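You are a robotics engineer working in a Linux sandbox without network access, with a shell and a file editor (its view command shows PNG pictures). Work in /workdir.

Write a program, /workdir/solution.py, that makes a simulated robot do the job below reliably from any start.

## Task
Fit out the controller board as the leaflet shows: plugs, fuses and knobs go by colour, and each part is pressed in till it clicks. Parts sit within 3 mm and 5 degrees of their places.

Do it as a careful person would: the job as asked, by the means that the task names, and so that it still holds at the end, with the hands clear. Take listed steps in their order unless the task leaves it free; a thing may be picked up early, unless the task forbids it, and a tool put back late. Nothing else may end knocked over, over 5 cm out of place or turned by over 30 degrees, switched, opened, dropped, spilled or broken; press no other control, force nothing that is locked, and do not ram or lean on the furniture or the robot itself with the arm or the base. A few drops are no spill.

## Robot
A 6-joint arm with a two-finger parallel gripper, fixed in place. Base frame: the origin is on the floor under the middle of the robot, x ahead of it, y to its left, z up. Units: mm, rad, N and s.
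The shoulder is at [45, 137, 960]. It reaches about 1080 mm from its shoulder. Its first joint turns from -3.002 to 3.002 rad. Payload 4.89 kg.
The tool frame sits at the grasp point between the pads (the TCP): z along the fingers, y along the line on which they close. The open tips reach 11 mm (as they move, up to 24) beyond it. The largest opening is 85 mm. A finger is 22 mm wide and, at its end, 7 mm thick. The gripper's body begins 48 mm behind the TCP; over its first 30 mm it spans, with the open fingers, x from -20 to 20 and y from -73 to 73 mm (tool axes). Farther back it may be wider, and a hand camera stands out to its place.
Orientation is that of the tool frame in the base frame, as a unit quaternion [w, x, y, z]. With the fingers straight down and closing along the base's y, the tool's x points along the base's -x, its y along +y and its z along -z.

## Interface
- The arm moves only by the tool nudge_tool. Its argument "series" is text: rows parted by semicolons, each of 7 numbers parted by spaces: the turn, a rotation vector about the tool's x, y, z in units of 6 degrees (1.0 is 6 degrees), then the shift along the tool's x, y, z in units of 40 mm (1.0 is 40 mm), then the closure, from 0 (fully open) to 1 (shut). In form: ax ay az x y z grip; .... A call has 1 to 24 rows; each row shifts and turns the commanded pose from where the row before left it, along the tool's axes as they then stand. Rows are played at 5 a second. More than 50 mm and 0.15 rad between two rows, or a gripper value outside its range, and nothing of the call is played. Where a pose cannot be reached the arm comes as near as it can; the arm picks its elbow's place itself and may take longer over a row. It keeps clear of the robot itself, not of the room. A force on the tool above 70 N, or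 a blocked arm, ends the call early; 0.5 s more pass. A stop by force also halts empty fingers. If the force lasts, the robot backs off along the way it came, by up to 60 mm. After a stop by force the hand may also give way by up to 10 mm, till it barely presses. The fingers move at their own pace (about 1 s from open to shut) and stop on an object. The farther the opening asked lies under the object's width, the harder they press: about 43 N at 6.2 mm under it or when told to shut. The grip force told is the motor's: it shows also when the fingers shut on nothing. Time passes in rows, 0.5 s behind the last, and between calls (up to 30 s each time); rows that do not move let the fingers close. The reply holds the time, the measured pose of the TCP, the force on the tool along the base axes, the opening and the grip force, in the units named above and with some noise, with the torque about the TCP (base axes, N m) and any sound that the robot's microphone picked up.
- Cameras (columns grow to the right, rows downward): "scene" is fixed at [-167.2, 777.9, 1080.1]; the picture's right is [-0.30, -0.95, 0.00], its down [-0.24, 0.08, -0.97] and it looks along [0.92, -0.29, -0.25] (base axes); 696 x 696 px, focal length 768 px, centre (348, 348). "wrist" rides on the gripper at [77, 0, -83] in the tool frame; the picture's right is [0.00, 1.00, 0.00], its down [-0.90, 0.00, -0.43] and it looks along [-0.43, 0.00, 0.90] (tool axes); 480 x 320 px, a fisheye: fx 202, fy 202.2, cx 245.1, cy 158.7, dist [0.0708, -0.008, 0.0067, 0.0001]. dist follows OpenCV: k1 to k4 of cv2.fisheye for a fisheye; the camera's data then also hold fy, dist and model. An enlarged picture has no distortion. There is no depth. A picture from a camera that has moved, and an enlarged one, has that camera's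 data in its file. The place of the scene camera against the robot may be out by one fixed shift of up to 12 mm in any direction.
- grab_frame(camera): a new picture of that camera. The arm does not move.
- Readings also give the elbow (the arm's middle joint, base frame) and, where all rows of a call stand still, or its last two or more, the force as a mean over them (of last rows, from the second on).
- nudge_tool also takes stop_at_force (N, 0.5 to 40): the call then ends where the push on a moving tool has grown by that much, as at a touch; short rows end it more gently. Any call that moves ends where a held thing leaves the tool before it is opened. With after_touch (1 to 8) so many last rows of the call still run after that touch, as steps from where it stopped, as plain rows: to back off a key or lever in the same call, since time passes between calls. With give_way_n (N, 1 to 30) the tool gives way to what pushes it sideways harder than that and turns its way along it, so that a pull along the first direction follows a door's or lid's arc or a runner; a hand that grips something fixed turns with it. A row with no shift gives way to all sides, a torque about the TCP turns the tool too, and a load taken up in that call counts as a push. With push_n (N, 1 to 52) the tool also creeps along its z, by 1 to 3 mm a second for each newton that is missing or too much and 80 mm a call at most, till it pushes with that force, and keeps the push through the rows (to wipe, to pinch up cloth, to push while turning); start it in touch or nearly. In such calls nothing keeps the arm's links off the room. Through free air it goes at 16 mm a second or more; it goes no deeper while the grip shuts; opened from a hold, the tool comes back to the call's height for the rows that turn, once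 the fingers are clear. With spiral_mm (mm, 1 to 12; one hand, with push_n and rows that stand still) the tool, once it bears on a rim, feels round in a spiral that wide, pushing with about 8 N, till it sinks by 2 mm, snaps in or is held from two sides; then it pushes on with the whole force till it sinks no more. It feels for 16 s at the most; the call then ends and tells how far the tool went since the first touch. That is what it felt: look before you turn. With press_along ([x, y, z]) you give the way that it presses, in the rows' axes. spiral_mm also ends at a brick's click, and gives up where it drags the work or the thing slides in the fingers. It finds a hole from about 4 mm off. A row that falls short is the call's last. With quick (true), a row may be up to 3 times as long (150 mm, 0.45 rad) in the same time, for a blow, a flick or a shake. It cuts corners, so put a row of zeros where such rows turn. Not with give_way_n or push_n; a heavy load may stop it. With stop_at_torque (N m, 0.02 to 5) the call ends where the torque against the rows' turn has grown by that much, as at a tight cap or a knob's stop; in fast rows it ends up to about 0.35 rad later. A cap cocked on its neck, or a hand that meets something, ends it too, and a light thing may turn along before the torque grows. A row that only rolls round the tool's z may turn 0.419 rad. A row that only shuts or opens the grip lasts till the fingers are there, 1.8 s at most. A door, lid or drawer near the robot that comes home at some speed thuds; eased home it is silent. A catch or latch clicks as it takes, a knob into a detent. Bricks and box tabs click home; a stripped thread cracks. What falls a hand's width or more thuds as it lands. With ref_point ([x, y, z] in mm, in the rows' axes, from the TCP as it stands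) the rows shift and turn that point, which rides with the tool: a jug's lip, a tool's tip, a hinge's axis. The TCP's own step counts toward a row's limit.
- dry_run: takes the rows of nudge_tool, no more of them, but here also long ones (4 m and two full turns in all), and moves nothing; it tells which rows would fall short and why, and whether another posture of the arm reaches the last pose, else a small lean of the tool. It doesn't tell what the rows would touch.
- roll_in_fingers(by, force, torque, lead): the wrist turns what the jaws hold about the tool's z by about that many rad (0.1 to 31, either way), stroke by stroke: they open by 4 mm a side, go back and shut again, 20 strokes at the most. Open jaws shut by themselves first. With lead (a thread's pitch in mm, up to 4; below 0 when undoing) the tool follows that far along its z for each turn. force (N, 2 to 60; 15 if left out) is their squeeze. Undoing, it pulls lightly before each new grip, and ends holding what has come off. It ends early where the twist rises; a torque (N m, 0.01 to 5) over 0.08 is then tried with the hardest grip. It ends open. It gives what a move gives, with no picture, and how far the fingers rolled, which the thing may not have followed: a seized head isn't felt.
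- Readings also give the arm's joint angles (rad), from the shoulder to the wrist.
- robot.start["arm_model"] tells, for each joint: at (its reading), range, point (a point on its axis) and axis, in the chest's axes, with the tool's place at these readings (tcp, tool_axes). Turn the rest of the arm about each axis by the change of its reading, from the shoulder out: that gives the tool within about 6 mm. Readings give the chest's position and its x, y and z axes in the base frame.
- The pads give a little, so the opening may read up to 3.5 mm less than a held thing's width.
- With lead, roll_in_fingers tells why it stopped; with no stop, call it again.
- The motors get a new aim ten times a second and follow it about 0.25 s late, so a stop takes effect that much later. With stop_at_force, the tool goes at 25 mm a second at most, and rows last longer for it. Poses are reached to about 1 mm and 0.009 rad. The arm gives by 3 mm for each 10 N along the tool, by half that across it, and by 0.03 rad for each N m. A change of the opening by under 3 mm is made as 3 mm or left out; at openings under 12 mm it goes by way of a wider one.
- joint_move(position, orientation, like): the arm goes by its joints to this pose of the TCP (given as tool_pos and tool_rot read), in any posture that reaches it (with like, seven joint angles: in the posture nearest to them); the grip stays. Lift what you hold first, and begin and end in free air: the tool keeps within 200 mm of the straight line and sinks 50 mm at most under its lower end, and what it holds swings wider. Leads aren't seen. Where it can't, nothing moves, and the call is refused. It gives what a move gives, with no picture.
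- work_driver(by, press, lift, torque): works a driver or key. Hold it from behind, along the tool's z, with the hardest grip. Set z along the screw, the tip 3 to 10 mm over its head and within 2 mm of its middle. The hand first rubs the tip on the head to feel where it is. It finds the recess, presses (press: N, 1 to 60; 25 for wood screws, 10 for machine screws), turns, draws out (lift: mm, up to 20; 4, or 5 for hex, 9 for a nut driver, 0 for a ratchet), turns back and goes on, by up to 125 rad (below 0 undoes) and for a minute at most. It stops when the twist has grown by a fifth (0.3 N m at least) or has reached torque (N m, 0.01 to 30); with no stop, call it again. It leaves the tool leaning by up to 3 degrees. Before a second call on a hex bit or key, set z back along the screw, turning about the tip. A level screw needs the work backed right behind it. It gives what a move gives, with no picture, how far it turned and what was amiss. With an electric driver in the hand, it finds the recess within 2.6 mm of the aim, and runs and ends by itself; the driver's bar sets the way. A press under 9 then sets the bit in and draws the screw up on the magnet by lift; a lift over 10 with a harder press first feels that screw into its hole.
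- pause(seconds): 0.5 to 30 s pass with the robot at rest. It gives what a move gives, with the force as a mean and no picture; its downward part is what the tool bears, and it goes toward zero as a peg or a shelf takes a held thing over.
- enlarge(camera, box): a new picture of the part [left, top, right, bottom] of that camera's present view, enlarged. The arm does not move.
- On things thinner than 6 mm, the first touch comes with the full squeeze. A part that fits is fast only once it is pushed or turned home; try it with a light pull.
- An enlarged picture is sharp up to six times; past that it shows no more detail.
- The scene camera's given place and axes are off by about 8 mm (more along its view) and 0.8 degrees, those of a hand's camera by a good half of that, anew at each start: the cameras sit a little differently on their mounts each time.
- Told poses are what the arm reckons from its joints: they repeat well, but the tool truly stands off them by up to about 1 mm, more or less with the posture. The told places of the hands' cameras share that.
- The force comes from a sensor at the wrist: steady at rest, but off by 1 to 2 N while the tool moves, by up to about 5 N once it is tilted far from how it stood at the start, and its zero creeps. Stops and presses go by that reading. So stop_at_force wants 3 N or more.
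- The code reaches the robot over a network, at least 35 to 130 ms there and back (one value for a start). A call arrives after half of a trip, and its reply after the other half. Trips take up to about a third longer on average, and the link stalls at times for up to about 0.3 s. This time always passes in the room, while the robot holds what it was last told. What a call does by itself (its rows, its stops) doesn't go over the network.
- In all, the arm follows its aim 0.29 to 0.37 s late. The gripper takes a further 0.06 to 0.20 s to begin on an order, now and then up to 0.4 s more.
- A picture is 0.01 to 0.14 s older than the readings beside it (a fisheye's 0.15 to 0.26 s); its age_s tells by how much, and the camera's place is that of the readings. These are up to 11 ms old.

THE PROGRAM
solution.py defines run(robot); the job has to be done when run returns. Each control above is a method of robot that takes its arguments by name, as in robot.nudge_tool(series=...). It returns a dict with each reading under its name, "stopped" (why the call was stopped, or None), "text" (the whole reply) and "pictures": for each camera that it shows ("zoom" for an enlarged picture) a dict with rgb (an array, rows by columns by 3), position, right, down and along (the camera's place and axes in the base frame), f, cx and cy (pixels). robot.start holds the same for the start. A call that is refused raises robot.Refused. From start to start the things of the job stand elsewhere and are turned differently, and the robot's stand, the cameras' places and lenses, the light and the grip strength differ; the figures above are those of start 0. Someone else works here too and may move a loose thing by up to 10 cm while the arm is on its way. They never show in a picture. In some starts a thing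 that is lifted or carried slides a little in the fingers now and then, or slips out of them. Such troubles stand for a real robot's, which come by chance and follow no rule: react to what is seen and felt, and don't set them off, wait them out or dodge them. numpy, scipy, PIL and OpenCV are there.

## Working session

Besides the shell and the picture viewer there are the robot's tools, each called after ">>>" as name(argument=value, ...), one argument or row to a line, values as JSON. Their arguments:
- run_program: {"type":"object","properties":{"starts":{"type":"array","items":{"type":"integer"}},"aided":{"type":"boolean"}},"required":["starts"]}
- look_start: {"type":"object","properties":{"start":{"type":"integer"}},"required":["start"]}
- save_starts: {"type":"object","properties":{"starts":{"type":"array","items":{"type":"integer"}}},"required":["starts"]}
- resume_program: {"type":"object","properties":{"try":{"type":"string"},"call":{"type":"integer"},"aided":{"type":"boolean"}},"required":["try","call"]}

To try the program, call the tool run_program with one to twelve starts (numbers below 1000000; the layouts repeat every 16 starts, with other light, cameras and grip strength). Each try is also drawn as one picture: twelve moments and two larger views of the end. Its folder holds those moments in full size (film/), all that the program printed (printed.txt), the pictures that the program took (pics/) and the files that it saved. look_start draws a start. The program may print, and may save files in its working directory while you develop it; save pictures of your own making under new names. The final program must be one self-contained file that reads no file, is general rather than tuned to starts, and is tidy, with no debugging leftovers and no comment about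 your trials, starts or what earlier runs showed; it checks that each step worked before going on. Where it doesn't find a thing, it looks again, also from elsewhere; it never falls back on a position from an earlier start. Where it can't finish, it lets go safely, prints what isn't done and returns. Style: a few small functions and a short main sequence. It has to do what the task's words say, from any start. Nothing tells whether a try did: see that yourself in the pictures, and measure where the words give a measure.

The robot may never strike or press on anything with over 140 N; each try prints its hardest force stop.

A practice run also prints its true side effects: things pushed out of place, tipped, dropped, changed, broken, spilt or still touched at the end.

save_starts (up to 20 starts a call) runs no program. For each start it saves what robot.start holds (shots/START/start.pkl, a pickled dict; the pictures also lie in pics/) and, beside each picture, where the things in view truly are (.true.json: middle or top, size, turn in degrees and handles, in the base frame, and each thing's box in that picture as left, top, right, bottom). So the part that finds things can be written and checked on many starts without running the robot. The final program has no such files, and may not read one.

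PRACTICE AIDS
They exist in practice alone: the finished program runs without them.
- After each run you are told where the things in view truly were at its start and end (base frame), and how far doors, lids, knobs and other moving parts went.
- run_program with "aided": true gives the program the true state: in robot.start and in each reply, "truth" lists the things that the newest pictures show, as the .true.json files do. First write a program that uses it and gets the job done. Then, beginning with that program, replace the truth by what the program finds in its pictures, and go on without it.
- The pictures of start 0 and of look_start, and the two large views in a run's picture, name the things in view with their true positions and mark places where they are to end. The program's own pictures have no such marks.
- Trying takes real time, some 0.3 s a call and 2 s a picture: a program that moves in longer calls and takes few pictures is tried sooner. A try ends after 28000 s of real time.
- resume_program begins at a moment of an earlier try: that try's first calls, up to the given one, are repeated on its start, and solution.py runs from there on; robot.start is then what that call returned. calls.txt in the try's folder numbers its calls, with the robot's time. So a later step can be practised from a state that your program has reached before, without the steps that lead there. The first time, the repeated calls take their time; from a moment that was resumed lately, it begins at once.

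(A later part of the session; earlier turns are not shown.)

View /tmp/m.png

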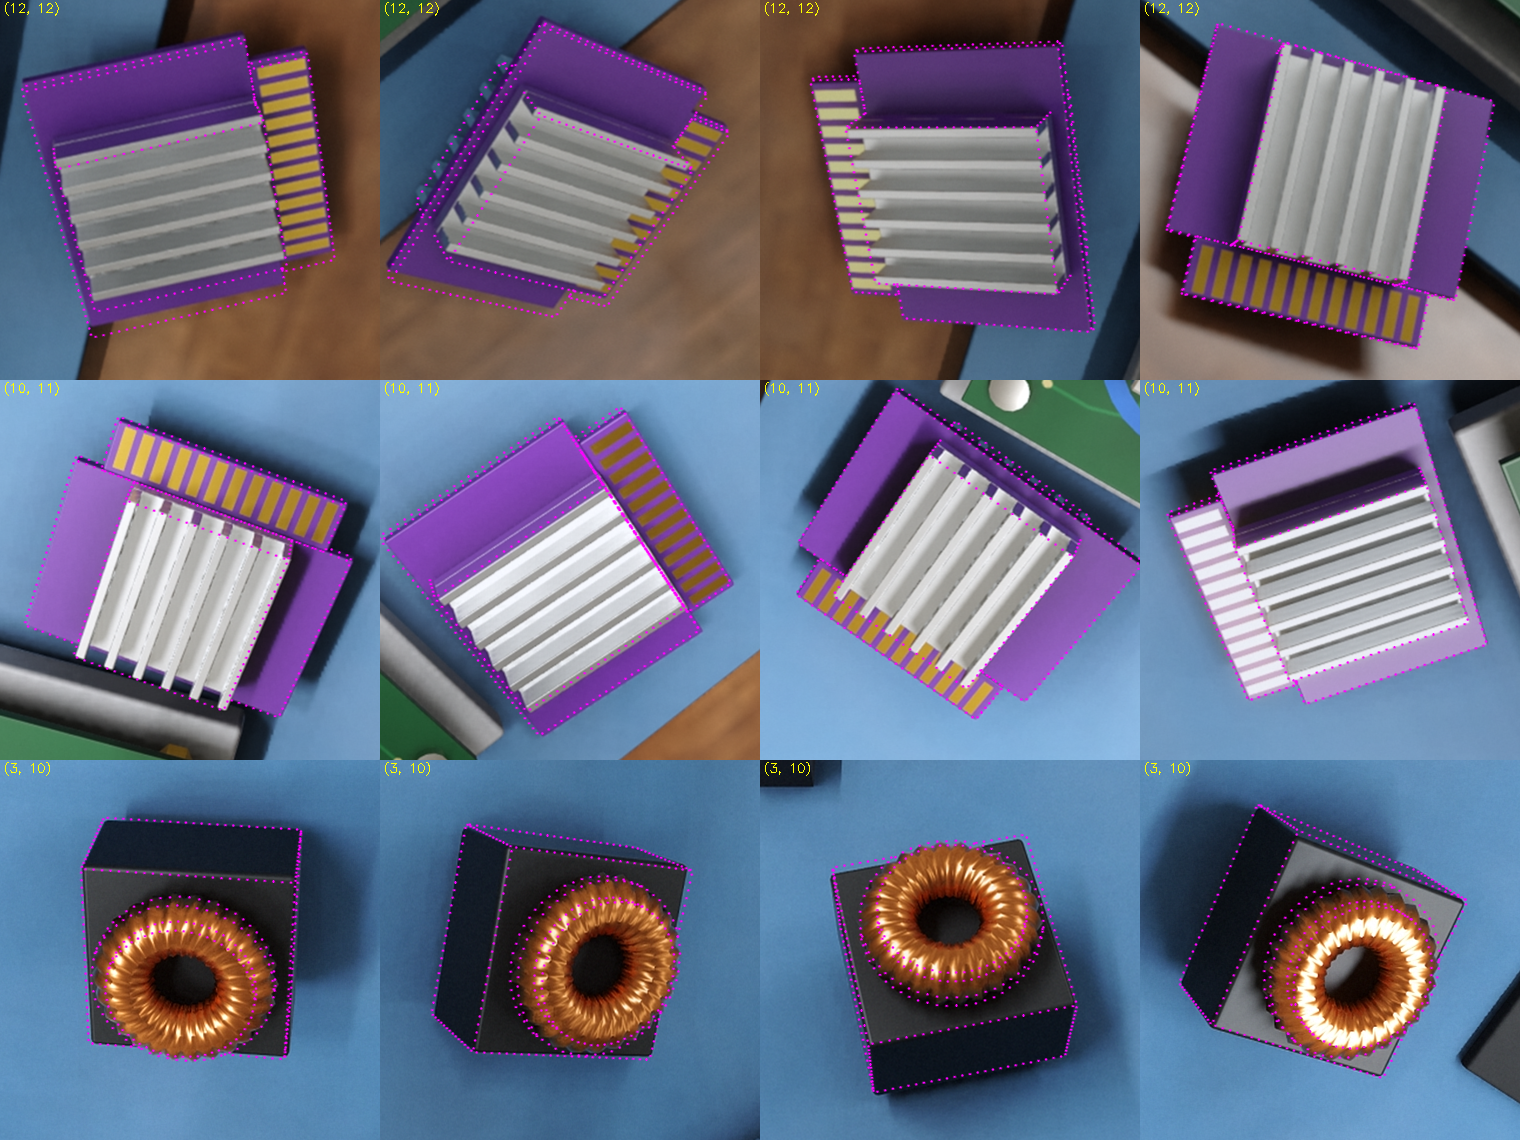

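```bash
cd /workdir/dev; ls -la . src; cat src/10_geom.py src/20_things.py
```

```text
.:
total 240
drwxr-xr-x 4 agent agent  4096 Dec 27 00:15 .
drwxr-xr-x 7 agent agent  4096 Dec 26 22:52 ..
drwxr-xr-x 2 agent agent  4096 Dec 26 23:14 __pycache__
-rw-r--r-- 1 agent agent  1910 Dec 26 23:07 ba.py
-rw-r--r-- 1 agent agent  2860 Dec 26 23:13 base.py
-rw-r--r-- 1 agent agent  1319 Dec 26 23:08 cam.py
-rw-r--r-- 1 agent agent 26023 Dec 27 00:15 close0.pkl
-rw-r--r-- 1 agent agent 26023 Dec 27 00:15 close1.pkl
-rw-r--r-- 1 agent agent   625 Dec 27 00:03 data.py
-rw-r--r-- 1 agent agent  2802 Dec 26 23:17 dims.py
-rw-r--r-- 1 agent agent  2579 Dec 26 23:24 exp1.py
-rw-r--r-- 1 agent agent  2484 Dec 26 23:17 fitdev.py
-rw-r--r-- 1 agent agent 18742 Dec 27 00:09 found0.pkl
-rw-r--r-- 1 agent agent 18742 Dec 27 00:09 found1.pkl
-rw-r--r-- 1 agent agent   184 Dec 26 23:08 he0.npy
-rw-r--r-- 1 agent agent  1546 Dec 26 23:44 lab.py
-rw-r--r-- 1 agent agent  1884 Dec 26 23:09 meas.py
-rw-r--r-- 1 agent agent  1140 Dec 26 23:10 meas2.py
-rw-r--r-- 1 agent agent   430 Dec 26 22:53 mont.py
-rw-r--r-- 1 agent agent  2552 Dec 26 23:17 poses0.pkl
-rw-r--r-- 1 agent agent  1074 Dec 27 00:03 ref.py
-rw-r--r-- 1 agent agent 24099 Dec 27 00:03 ref0.pkl
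-rw-r--r-- 1 agent agent 24099 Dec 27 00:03 ref1.pkl
-rw-r--r-- 1 agent agent   598 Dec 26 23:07 show.py
drwxr-xr-x 2 agent agent  4096 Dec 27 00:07 src
-rw-r--r-- 1 agent agent  1933 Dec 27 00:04 stats.py
-rw-r--r-- 1 agent agent   647 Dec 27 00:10 t_close.py
-rw-r--r-- 1 agent agent  1163 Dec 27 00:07 t_find.py
-rw-r--r-- 1 agent agent   491 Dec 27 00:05 v1.py
-rw-r--r-- 1 agent agent   340 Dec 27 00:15 v2.py

src:
total 56
drwxr-xr-x 2 agent agent 4096 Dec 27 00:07 .
drwxr-xr-x 4 agent agent 4096 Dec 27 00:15 ..
-rw-r--r-- 1 agent agent 6121 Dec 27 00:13 10_geom.py
-rw-r--r-- 1 agent agent 5613 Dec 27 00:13 20_things.py
-rw-r--r-- 1 agent agent 7246 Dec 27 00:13 25_view.py
-rw-r--r-- 1 agent agent 6838 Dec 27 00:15 27_find.py
-rw-r--r-- 1 agent agent 6257 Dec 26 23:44 30_hand.py
-rw-r--r-- 1 agent agent 6647 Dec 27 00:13 40_cell.py
import copy
import functools
import itertools

import cv2
import numpy as np
from scipy.spatial.transform import Rotation

inv, norm = np.linalg.inv, np.linalg.norm
X, Y, Z = np.eye(3)


# ---------------------------------------------------------------- poses (4 x 4 matrices, mm)

def pose(rot=np.eye(3), at=(0, 0, 0)):
    rot, at = np.asarray(rot, float), np.asarray(at, float)
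    out = np.zeros(np.broadcast_shapes(rot.shape[:-2], at.shape[:-1]) + (4, 4))
    out[..., :3, :3], out[..., :3, 3], out[..., 3, 3] = rot, at, 1
    return out


def shift(*at):
    return pose(at=at)


def turn(axis, degrees):
    return pose(Rotation.from_rotvec(np.multiply.outer(np.radians(degrees), axis)).as_matrix())


def step(vector):
    """The pose given by a shift and a rotation vector."""
    return pose(Rotation.from_rotvec(vector[..., 3:]).as_matrix(), vector[..., :3])


def unstep(T):
    return np.concatenate([T[..., :3, 3], Rotation.from_matrix(T[..., :3, :3]).as_rotvec()], -1)


def moved(T, points):
    return points @ np.swapaxes(T[..., :3, :3], -1, -2) + (T[..., None, :3, 3] if T.ndim > 2 else T[:3, 3])


def spaced(low, high, gap):
    """Middles of equal pieces, about gap long."""
    count = max(1, round((high - low) / gap))
    return low + (np.arange(count) + 0.5) * (high - low) / count


def raised(T, height):
    return shift(0, 0, height) @ T


# ---------------------------------------------------------------- shapes

class Solid:
    """An upright prism: a box (size x, y) or a cylinder (size is its diameter), from z = low to high."""

    def __init__(self, size, low, high, at=(0, 0), colour=None):
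        self.round, self.colour, self.low, self.high = np.isscalar(size), colour, low, high
        half = np.ones(2) * size / 2
        angles = np.arange(20) * np.pi / 10
        ring = np.c_[np.cos(angles), np.sin(angles)] if self.round else [(1, 1), (-1, 1), (-1, -1), (1, -1)]
        self.ring = np.c_[ring * half + at, np.zeros(len(ring))]
        self.sides = np.roll(self.ring, -1, 0) - self.ring
        self.normals = np.cross(self.sides, Z) / norm(self.sides, axis=1)[:, None]
        self.planes = np.r_[np.c_[self.normals, -(self.normals * self.ring).sum(1)], [[0, 0, 1, -high], [0, 0, -1, low]]]
        self.middle, self.half = np.r_[at, (low + high) / 2], np.r_[half, (high - low) / 2]

    def edges(self, gap):
        """Rows: a point, its edge's direction, the normals of both faces, whether it shows only in outline."""
        for i, (corner, side, normal) in enumerate(zip(self.ring, self.sides, self.normals)):
            length = norm(side)
            for z, face in ((self.low, -Z), (self.high, Z))[int(self.low == self.high):]:
                for s in spaced(0, length, gap):
                    yield np.r_[corner + side * s / length + z * Z, side / length, normal, face, 0]
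            if self.high - self.low > gap:
                for z in spaced(self.low, self.high, gap):
                    yield np.r_[corner + z * Z, Z, normal, self.normals[i - 1], self.round]

    def skin(self, gap):
        """Rows: a point of the surface and its normal times the area that it stands for."""
        rim = self.ring.copy()
        if self.round:
            rim = self.ring[::2]
        heights = spaced(self.low, self.high, gap)
        for corner, side in zip(rim, np.roll(rim, -1, 0) - rim):
            shares = spaced(0, norm(side), gap) / norm(side)
            area = np.cross(side, Z) * (self.high - self.low) / len(shares) / len(heights)
            yield from (np.r_[corner + side * s + z * Z, area] for s in shares for z in heights)
        xs, ys = (spaced(-h, h, gap) for h in self.half[:2])
        area = 4 * self.half[0] * self.half[1] / len(xs) / len(ys)
        for x, y, side in itertools.product(xs, ys, (-1, 1)):
            if not self.round or np.hypot(x, y) < self.half[0]:
                yield np.r_[self.middle + (x, y, side * self.half[2]), side * area * Z]


class Shape:
    """A rigid thing made of solids."""

    def __init__(self, solids, gap=1.5):
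        self.solids, self.gap = solids, gap
        self.planes = np.concatenate([s.planes for s in solids])
        self.firsts = np.cumsum([0] + [len(s.planes) for s in solids[:-1]])
        self.middles, self.halves = np.array([s.middle for s in solids]), np.array([s.half for s in solids])
        low, high = (self.middles - self.halves).min(0), (self.middles + self.halves).max(0)
        self.middle, self.size = (low + high) / 2, high - low
        self.edges = np.array([row for s in solids for row in s.edges(gap)])
        self.edges = self.edges[self.depth(self.edges[:, :3]) < 0.05]
        self.points = self.edges[:, :3]
        self.exposed = self.depth(self.points + 0.3 * (self.edges[:, 6:9] + self.edges[:, 9:12])) < -0.05
        skins = [(s.colour, np.array(list(s.skin(4)))) for s in solids if s.colour]
        self.skins = [(colour, skin[self.depth(skin[:, :3] + 0.01 * skin[:, 3:]) < 0]) for colour, skin in skins]

    def with_edges(self, kept):
        other = copy.copy(self)
        other.edges = self.edges[kept]
        return other

    def depth(self, points):
        """How far points lie inside."""
        return -np.maximum.reduceat(points @ self.planes[:, :3].T + self.planes[:, 3], self.firsts, 1).min(1)

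    def hides(self, points, eye):
        """Whether the shape stands between points and an eye."""
        height = points @ self.planes[:, :3].T + self.planes[:, 3] + 0.1
        slope = (eye - points) @ self.planes[:, :3].T + 1e-9
        enter = np.maximum.reduceat(np.where(slope < 0, -height / slope, 0), self.firsts, 1)
        leave = np.minimum.reduceat(np.where(slope > 0, -height / slope, 1), self.firsts, 1)
        return (np.maximum(enter, 0) < leave).any(1)

    def outline(self, eye):
        """Points and directions of the edges that show from an eye."""
        e = self.edges
        first, second = (((eye - e[:, :3]) * e[:, i:i + 3]).sum(1) > 0 for i in (6, 9))
        e = e[np.where(e[:, 12] > 0, first != second, first | second)]
        e = e[~self.hides(e[:, :3], eye)]
        return e[:, :3], e[:, 3:6]
# ---------------------------------------------------------------- the kit
# Work frame: on the table under the board's middle, x along the board toward the knobs, y toward the leaflet.
# A part's frame: at the middle of its foot, z up as it sits on the board, x along its socket.

MAT, PCB = 6, 22


def row(size, base, height, xs, ys, colour=None):
    return [Solid(size, base, base + height, at, colour) for at in itertools.product(xs, ys)]


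def plug(colour, width, poles):
    xs = (np.arange(poles) - (poles - 1) / 2) * 7.6
    return [Solid((width, 13.6), 8, 21.7, colour=colour), Solid((width - 3, 6.8), 0, 8, colour=colour),
            *row((4.2, 4.2), 21.7, 0, xs, (0,))]


def relay(colour):
    return [Solid((21.9, 16.7), 4, 29, colour=colour), *row((1.7, 0.7), 0, 4, (-7, 0, 7), (-5.5, 5.5))]


def fuse(colour):
    return [Solid((18.7, 5.2), 6.6, 17.4, colour=colour), Solid((19.2, 5.8), 17.4, 19.1, colour=colour),
            *row((5.1, 0.8), 0, 6.6, (-4.7, 4.7), (0,), "grey")]


def transformer(colour):
    return [Solid((29.7, 29.7), 4, 21, colour="black"), Solid(26, 23.5, 26, colour=colour), Solid(21, 26, 28.5, colour=colour)]


def card(colour):
    return [Solid((42, 1.6), 8, 38, colour=colour), Solid((34, 1.6), 0, 8), Solid((24, 13.6), 8, 36, colour="grey")]


def knob(colour):
    return [Solid(19.6, 0, 14.7, colour=colour), Solid(17.4, 14.7, 16, colour=colour), Solid(6.4, -0.15, 0)]


class Part:
    def __init__(self, kind, colour, x, y, z, *sizes):
        self.kind, self.colour, self.name = kind, colour, f"{colour} {kind.__name__}"
        self.shape, self.rough = (Shape(kind(colour, *sizes), gap) for gap in (1.2, 3.5))
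        self.seat, self.pose, self.done = shift(x, y, PCB + z), None, False

    @property
    def middle(self):
        return moved(self.pose, self.shape.middle)


def kit():
    """The parts in the leaflet's order, with their seats."""
    return [Part(plug, "green", -80, 55, 1, 16.1, 2), Part(plug, "orange", -34, 55, 1, 23.6, 3),
            Part(plug, "blue", 16, 55, 1, 23.6, 3), Part(plug, "grey", 70, 55, 1, 31.3, 4),
            Part(transformer, "copper", 27, 6, 0.4),
            *(Part(relay, "white", x, 6, 0.4) for x in (-12, -48, -84)),
            *(Part(card, "purple", 80, y, 1) for y in (24, -12)),
            *(Part(fuse, colour, x, -49, 1) for colour, x in (("red", -88), ("blue", -56), ("yellow", -24))),
            *(Part(knob, colour, x, -48, 6) for colour, x in (("red", 14), ("white", 50), ("blue", 86)))]


def plug_sockets(base, xs, y):
    return [Solid((width, 12.2), base, base + 9, (x, y)) for width, x in zip((18.4, 26, 26, 33.6), xs)]


BOARD = Shape([Solid((214, 144), PCB - 1.6, PCB), *plug_sockets(PCB, (-80, -34, 16, 70), 55),
               *row((27.3, 22.3), PCB, 10.3, (-84, -48, -12), (6,)), *row((35.3, 35.3), PCB, 10.4, (27,), (6,)),
               *row((42, 7.5), PCB, 9, (80,), (24, -12)), *row((23.5, 10.7), PCB, 7.8, (-88, -56, -24), (-49,)),
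               *(solid for size, height in ((26, 0), (20.8, 0), ((13, 13), 6), (6, 16))
                 for solid in row(size, PCB, height, (14, 50, 86), (-48,)))], gap=3)
FLOORS = [Solid((640, 200), 0, MAT), Solid((222, 152), MAT, PCB - 2), BOARD.solids[0],
          *row((160, 36), MAT, 3, (-221,), (0,)), *row((46, 46), MAT, 3, (165,), (55,))]
HOLDERS = [*plug_sockets(MAT, (-280, -236, -192, -148), 62), *row((23.5, 10.7), MAT, 7.8, (-275, -220, -165), (-62,)),
           *row((42, 7.5), MAT, 9, (250,), (70, 16))]
OUTSKIRTS = [Solid((1200, 110), 0, 150, (0, 345)), Solid((200, 800), 0, 30, (-500, 0))]  # where other things may stand


LEAFLET = Shape([Solid((420, 1.5), 0, 297)], gap=4)


class Relief:
    """The height of everything on the table, in half-millimetre cells."""
    CORNER, CELLS = np.array([-600, -400]), np.array([2400, 1600])

    def __init__(self, fixed, placed=()):
        self.heights, self.grown = np.zeros(self.CELLS, np.float32), {}
        for solid, T in [*((solid, np.eye(4)) for solid in fixed), *placed]:
            cells = self.cells(moved(T, np.r_[solid.ring + solid.low * Z, solid.ring + solid.high * Z]))
            x, y = np.ogrid[cells[0].min():cells[0].max() + 1, cells[1].min():cells[1].max() + 1]
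            top, bottom = np.inf, -np.inf
            for a, b, c, d in solid.planes @ inv(T) + (0, 0, 1e-6, 0):
                level = -(a * (x / 2 + self.CORNER[0]) + b * (y / 2 + self.CORNER[1]) + d) / c
                top, bottom = (np.minimum(top, level), bottom) if c > 0 else (top, np.maximum(bottom, level))
            self.heights[x, y] = np.maximum(self.heights[x, y], np.where(top >= bottom, top, 0))

    def cells(self, points):
        return tuple(np.clip((points[..., i] - self.CORNER[i]) * 2 + 0.5, 0, self.CELLS[i] - 1).astype(int) for i in (0, 1))

    def under(self, points, margin=0):
        """The greatest height within a margin of points."""
        if margin not in self.grown:
            disc = cv2.getStructuringElement(cv2.MORPH_ELLIPSE, (round(margin * 2) * 2 + 1,) * 2)
            self.grown[margin] = cv2.dilate(self.heights, disc)
        return self.grown[margin][self.cells(points)]

    def gap(self, poses, points, margin):
        """For each pose, how high the points stay over the relief."""
        gaps = [np.zeros(0)]
        for first in range(0, len(poses), 300):
            placed = moved(poses[first:first + 300].astype(np.float32), points.astype(np.float32))
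            gaps.append((placed[..., 2] - self.under(placed, margin)).min(1))
        return np.concatenate(gaps)


FLOOR, FITTINGS = Relief(FLOORS), Relief(FLOORS + HOLDERS + BOARD.solids)
```

```bash
cd /workdir/dev; cat src/25_view.py src/27_find.py
```

```text
# ---------------------------------------------------------------- pictures

# Ranges of hue, saturation and value.
COLOURS = {"green": [((75, 165), (0.2, 1), (0.15, 1))],
           "orange": [((10, 42), (0.72, 1), (0.3, 1)), ((28, 43), (0.3, 1), (0.93, 1))],
           "copper": [((5, 38), (0.68, 1), (0.15, 1))],
           "yellow": [((43, 66), (0.3, 1), (0.3, 1))],
           "red": [((-25, 11), (0.35, 1), (0.15, 1))],
           "blue": [((212, 245), (0.28, 1), (0.15, 1)), ((200, 245), (0.66, 1), (0.15, 1))],
           "purple": [((250, 305), (0.2, 1), (0.15, 1))],
           "white": [((-30, 330), (0, 0.22), (0.55, 1))],
           "grey": [((-30, 330), (0, 0.19), (0.45, 1))],
           "black": [((-30, 330), (0, 0.25), (0, 0.5)), ((-30, 330), (0, 1), (0, 0.15))]}


def camera_pose(picture):
    return pose(np.c_[picture["right"], picture["down"], picture["along"]], picture["position"])


class View:
    """A picture without distortion, and where its camera stood."""

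    def __init__(self, picture, frame=np.eye(4), error=np.eye(4)):
        self.pose = frame @ camera_pose(picture) @ error
        self.f, self.centre, self.rgb = picture["f"], np.array([picture["cx"], picture["cy"]]) - 0.5, picture["rgb"]
        self.soft = cv2.GaussianBlur(np.sqrt(self.rgb / np.float32(255)), (0, 0), 1)
        self.free = np.ones(self.rgb.shape[:2], np.float32)
        self.maps = {}

    def shows(self, colour):
        """Per pixel: 1 where it has the colour, -1 where it has another, 0 where it is too dark to tell."""
        if colour not in self.maps:
            hsv = cv2.cvtColor(self.soft ** 2, cv2.COLOR_RGB2HSV)
            hsv[..., 0] = (hsv[..., 0] + 30) % 360 - 30
            has = np.any([cv2.inRange(hsv, *np.array(box, float).T + [[-1e-4], [1e-4]]) for box in COLOURS[colour]], 0)
            lit = hsv[..., 2] > max(min(box[2][0] for box in COLOURS[colour]), 0.15)
            self.maps[colour] = cv2.GaussianBlur(np.where(has, 1, -1.0 * lit).astype(np.float32) * self.free, (0, 0), 1.5)
        return self.maps[colour]

    def grain(self, blur):
        """Per pixel: the products xx, xy and yy of the picture's slopes, evened out and blurred."""
        if blur not in self.maps:
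            x, y = (cv2.Sobel(self.soft, -1, *order) / 4 for order in ((1, 0), (0, 1)))
            products = np.stack([(a * b).sum(2) for a, b in ((x, x), (x, y), (y, y))], -1)
            products *= (self.free / (products[..., 0] + products[..., 2] + 0.05 ** 2))[..., None]
            self.maps[blur] = cv2.GaussianBlur(products, (0, 0), blur) * np.hypot(1, blur / 1.5)
        return self.maps[blur]

    def sees(self, point):
        at = self.pixels(inv(self.pose), point[None])
        return abs(at - self.centre).max() < 900 and sample(self.free, at + 30 * np.array([[1, 0], [-1, 0], [0, 1], [0, -1]])).min() > 0.9

    def pixels(self, T, points):
        """Where points of a thing show; T is its pose in the camera's frame."""
        points = moved(T, points)
        return self.centre + self.f * points[..., :2] / np.maximum(points[..., 2:], 1)

    def on_level(self, pixels, height):
        """The points at a height that pixels show."""
        rays = np.c_[(pixels - self.centre) / self.f, np.ones(len(pixels))] @ self.pose[:3, :3].T
        return self.pose[:3, 3] + rays * (height - self.pose[2, 3]) / rays[:, 2:]

    def cover(self, solids, T):
        """Leaves out what these solids hide."""
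        for solid in solids:
            corners = self.pixels(inv(self.pose) @ T, np.r_[solid.ring + solid.low * Z, solid.ring + solid.high * Z])
            hull = cv2.convexHull(np.clip(corners, -9000, 9000).astype(np.int32))
            cv2.fillConvexPoly(self.free, hull, 0)
            cv2.polylines(self.free, [hull], True, 0, 9)


def sample(image, pixels):
    flat = pixels.astype(np.float32).reshape(-1, pixels.shape[-2], 2)
    return cv2.remap(image, flat, None, cv2.INTER_LINEAR).reshape(pixels.shape[:-1] + image.shape[2:])


def match_edges(view, shape, T, reach, slide=0):
    """For the shape's visible edges: points, normals in the picture, the nearby picture edges and their strength.
    With slide, the outline as a whole is first shifted to where it fits best."""
    points, directions = shape.outline(inv(T)[:3, 3])
    if not len(points):
        return points, np.zeros((0, 2)), np.zeros((0, 2)), np.zeros(0)
    at = view.pixels(T, points)
    along = view.pixels(T, points + 0.1 * directions) - at
    along /= norm(along, axis=1, keepdims=True) + 1e-9
    normals, offsets = along[:, ::-1] * (1, -1), np.arange(-reach - slide - 1, reach + slide + 2)
    lines = at[:, None] + normals[:, None] * offsets[:, None]
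    profiles = sum(sample(view.soft, lines + along[:, None] * aside) for aside in (-2, 0, 2)) / 3
    usable = sample(view.free, lines)
    slopes = norm(profiles[:, 2:] - profiles[:, :-2], axis=2) * (usable[:, 2:] * usable[:, :-2] > 0.9)
    offsets, rows = offsets[1:-1], np.arange(len(points))
    shifts = np.array([s for s in itertools.product(range(-slide, slide + 1, 2), repeat=2) if np.hypot(*s) <= slide])
    across = np.round(shifts @ normals.T).astype(int)
    expected = across[np.minimum(slopes, 0.1)[rows, across + reach + slide].sum(1).argmax()]
    peaks = np.pad((slopes[:, 1:-1] >= slopes[:, 2:]) & (slopes[:, 1:-1] > slopes[:, :-2]), ((0, 0), (1, 1)))
    apart = (offsets - expected[:, None]) / reach
    best = (np.minimum(slopes, 0.12) * peaks * (abs(apart) < 1) * np.exp(-1.4 * apart ** 2)).argmax(1)
    before, top, after = (slopes[rows, best + i] for i in (-1, 0, 1))
    found = offsets[best] + np.clip(0.5 * (before - after) / np.minimum(before - 2 * top + after, -1e-6), -1, 1)
    strength = peaks[rows, best] * (top > 0.02) * np.minimum(top / 0.08, 1)
    seen = usable[:, reach + slide + 1] > 0.9
    return points[seen], normals[seen], (at + normals * found[:, None])[seen], strength[seen]


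def fit_edges(shape, views, place, doubt, reaches=(10, 7, 5, 4, 3, 3), slide=0):
    """The numbers x at which the shape, put at place(x, view) before each camera, lies on the pictures' edges,
    and the share of its outline that is then borne out. doubt tells how far each number may be from zero."""
    x = np.zeros(len(doubt))
    for round_, reach in enumerate(reaches):
        matches = [match_edges(view, shape, place(x, view), reach, slide * (round_ < 2)) for view in views]

        def misses(x):
            return np.concatenate([((view.pixels(place(x, view), points) - found) * normals).sum(1)
                                   for view, (points, normals, found, _) in zip(views, matches)])

        strength, miss = np.concatenate([match[3] for match in matches]), misses(x)
        slopes = np.stack([misses(x + nudge) - miss for nudge in np.diag(doubt) * 1e-3], 1) * 1e3
        change = np.zeros(len(x))
        for softness in (reach + slide * (round_ < 2), reach / 2, reach / 4, reach / 4):
            weights = 0.1 * strength / (1 + ((miss + slopes @ change) / softness) ** 2)
            change = -np.linalg.solve(slopes.T * weights @ slopes + np.eye(len(x)), slopes.T * weights @ miss + x / doubt)
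        x = x + change * doubt
    return x, (strength * (abs(misses(x)) < 1.5)).sum() / max(len(strength), 20)
# ---------------------------------------------------------------- finding parts

RESTS = np.array([turn(Z, yaw) @ lie for lie, span in ((turn(X, 90), 360), (turn(Y, 90), 360), (np.eye(4), 180))
                  for yaw in range(0, span, 15)])
FLIPS = np.array([np.eye(4), turn(X, 180), *turn(Z, np.array([45, 90, 135])), *turn(Y, np.array([90, 270])), *turn(X, np.array([90, 270]))])
RANDOM = np.random.default_rng(0)


def in_the_open(points):
    """Whether points stand out of the holders and sockets."""
    return points[..., 2] > FITTINGS.under(points) - 1.5


def likeness(part, views, poses, blur):
    """How well the part, at each of the poses, explains the pictures' colours and edges. blur is in mm."""
    shape, total = part.rough, 0
    edges, points = shape.edges.astype(np.float32), moved(poses, shape.points)
    ground = np.where(poses[:, 2:3, 2] > 0.97, FLOOR.under(points), FITTINGS.under(points))
    sunk = (ground - points[..., 2] - 1.5).clip(0, 3).sum(1)
    exposed = shape.exposed * in_the_open(points)
    skins = [(colour, skin.astype(np.float32), in_the_open(moved(poses, skin[:, :3]))) for colour, skin in shape.skins]
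    for view in views:
        T = (inv(view.pose) @ poses).astype(np.float32)
        eyes = -(T[:, None, :3, 3] @ T[:, :3, :3])[:, 0]
        distance = norm(eyes, axis=1).mean()
        for colour, skin, bare in skins:
            facing = np.maximum(eyes @ skin[:, 3:].T - (skin[:, :3] * skin[:, 3:]).sum(1), 0) / distance
            total += (facing * bare * sample(view.shows(colour), view.pixels(T, skin[:, :3]))).sum(1)
        first, second = (eyes @ edges[:, i:i + 3].T > (edges[:, :3] * edges[:, i:i + 3]).sum(1) for i in (6, 9))
        at = view.pixels(T, edges[:, :3])
        x, y = np.moveaxis(view.pixels(T, edges[:, :3] + edges[:, 3:6]) - at, -1, 0)
        xx, xy, yy = np.moveaxis(sample(view.grain(max(1, round(blur * view.f / distance))), at), -1, 0)
        across = ((xx - yy) * (y * y - x * x) - 4 * xy * x * y) / (x * x + y * y + 1e-6)
        weight = np.where(edges[:, 12] > 0, first != second, first | second) * exposed * sample(view.free, at)
        total += 5 * shape.gap * (weight * (np.clip(across, 0, 1) - 0.25)).sum(1)
    return total / len(views) - 2 * shape.gap * sunk - 30 * (poses[:, 2, 2] < -0.8)


def climb(part, views, poses, spread, blurs):
    """Improves each pose by trying others round it, ever nearer. Gives the poses and their likeness, the best first."""
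    middle = shift(*part.shape.middle)
    for round_, blur in enumerate(blurs):
        tries = RANDOM.normal(size=(len(poses), 48, 6)) * spread * 0.8 ** round_
        tries[:, 0] = 0
        scores = likeness(part, views, ((poses @ middle)[:, None] @ step(tries.reshape(-1, 6)).reshape(-1, 48, 4, 4) @ inv(middle)).reshape(-1, 4, 4), blur)
        best = np.take_along_axis(tries, np.argsort(-scores.reshape(-1, 48))[:, :5, None], 1)
        poses = poses @ middle @ step(np.average(best, 1, (4, 2, 2, 1, 1))) @ inv(middle)
    scores = likeness(part, views, poses, blurs[-1])
    return poses[np.argsort(-scores)], np.sort(scores)[::-1]


def sharpen(part, views, T, reaches=(7, 5, 4, 3, 3)):
    """A nearby pose that lies exactly on the pictures' edges, and the share of the outline that does."""
    middle = shift(*part.shape.middle)
    shape = part.shape.with_edges(in_the_open(moved(T, part.shape.points)))
    x, share = fit_edges(shape, views, lambda x, view: inv(view.pose) @ T @ middle @ step(x) @ inv(middle),
                         np.array([3, 3, 3, 0.2, 0.2, 0.2]), reaches)
    return T @ middle @ step(x) @ inv(middle), share


def polish(part, views, poses):
    """The best pose near these or near their look-alikes: its likeness, the pose and its share of the outline."""
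    middle, spread = shift(*part.shape.middle), np.array([2, 2, 2, 0.17, 0.17, 0.17])
    poses = climb(part, views, poses, spread, (1.5, 1.5, 1.5, 1, 1, 1))[0]
    poses = np.r_[poses[1:4], poses[0] @ middle @ FLIPS @ inv(middle)]
    poses = climb(part, views, poses, spread * 0.8, (1.5, 1.5, 1, 1, 1, 0.6, 0.6))[0]
    fits = [sharpen(part, views, T) for T in poses[:4]]
    scores = likeness(part, views, np.array([T for T, _ in fits]), 0.3)
    return (scores.max(), *fits[scores.argmax()])


def locate(part, views, spot):
    """The best pose of a part near a spot, however it lies."""
    views = [view for view in views if view.sees(spot)]
    if len(views) < 2:
        return -np.inf, None, 0
    rests = RESTS @ shift(*-part.shape.middle)
    rests = pose(at=np.outer(-moved(rests, part.rough.points)[..., 2].min(1), Z)) @ rests
    floors = (PCB, PCB + 9) if (abs(spot[:2]) < (110, 75)).all() else (1, MAT + 1)
    offsets = pose(at=list(itertools.product((-6, 0, 6), (-6, 0, 6), floors)))
    poses = shift(*spot[:2], 0) @ offsets @ rests[:, None]
    scores = likeness(part, views, poses.reshape(-1, 4, 4), 2).reshape(poses.shape[:2])
    best = np.argsort(-scores.max(1))[:14]
    standing = [shift(*holder.middle[:2], MAT + 1) for holder in HOLDERS if norm((holder.middle - spot)[:2]) < 12]
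    return polish(part, views, np.array([*poses[best, scores.argmax(1)[best]], *standing]))


def spots(colour, views):
    """Places that stand out in a colour, the clearest first."""
    grid = np.stack(np.meshgrid(np.arange(-450, 390, 2.0), np.arange(-200, 260, 2.0), 14.0), -1)[:, :, 0]
    pixels = [view.pixels(inv(view.pose), grid) for view in views]
    level = sum(sample(view.shows(colour), at).clip(0) for view, at in zip(views, pixels))
    level /= np.maximum(sum(sample(view.free, at) for view, at in zip(views, pixels)), 1)
    peaks = cv2.GaussianBlur(level, (0, 0), 3) - cv2.GaussianBlur(level, (0, 0), 10)
    tops = (peaks == cv2.dilate(peaks, np.ones((11, 11)))) & (peaks > 0.07)
    return grid[tops][np.argsort(-peaks[tops])]


def find(wanted, views, known, on_board=False):
    """Gives the wanted parts the poses that the pictures bear out best, clear of the known parts."""
    found, taken = [], [part.middle for part in known]
    for colour in {part.colour for part in wanted}:
        kinds = {part.name: part for part in wanted if part.colour == colour}
        places = [spot for spot in spots(colour, views) if (on_board or (abs(spot[:2]) > (116, 81)).any())
                  and all(norm((spot - middle)[:2]) > 10 for middle in taken)]
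        found += [(*locate(part, views, spot), part) for spot in places[:12] for part in kinds.values()]
    for score, T, share, like in sorted(found, key=lambda entry: -entry[0]):
        part = next((part for part in wanted if part.name == like.name and part.pose is None), None)
        if score > 0 and part and all(norm(moved(T, part.shape.middle) - middle) > 14 for middle in taken):
            part.pose, part.score = T, (score, share)
            taken.append(part.middle)
    return found
```

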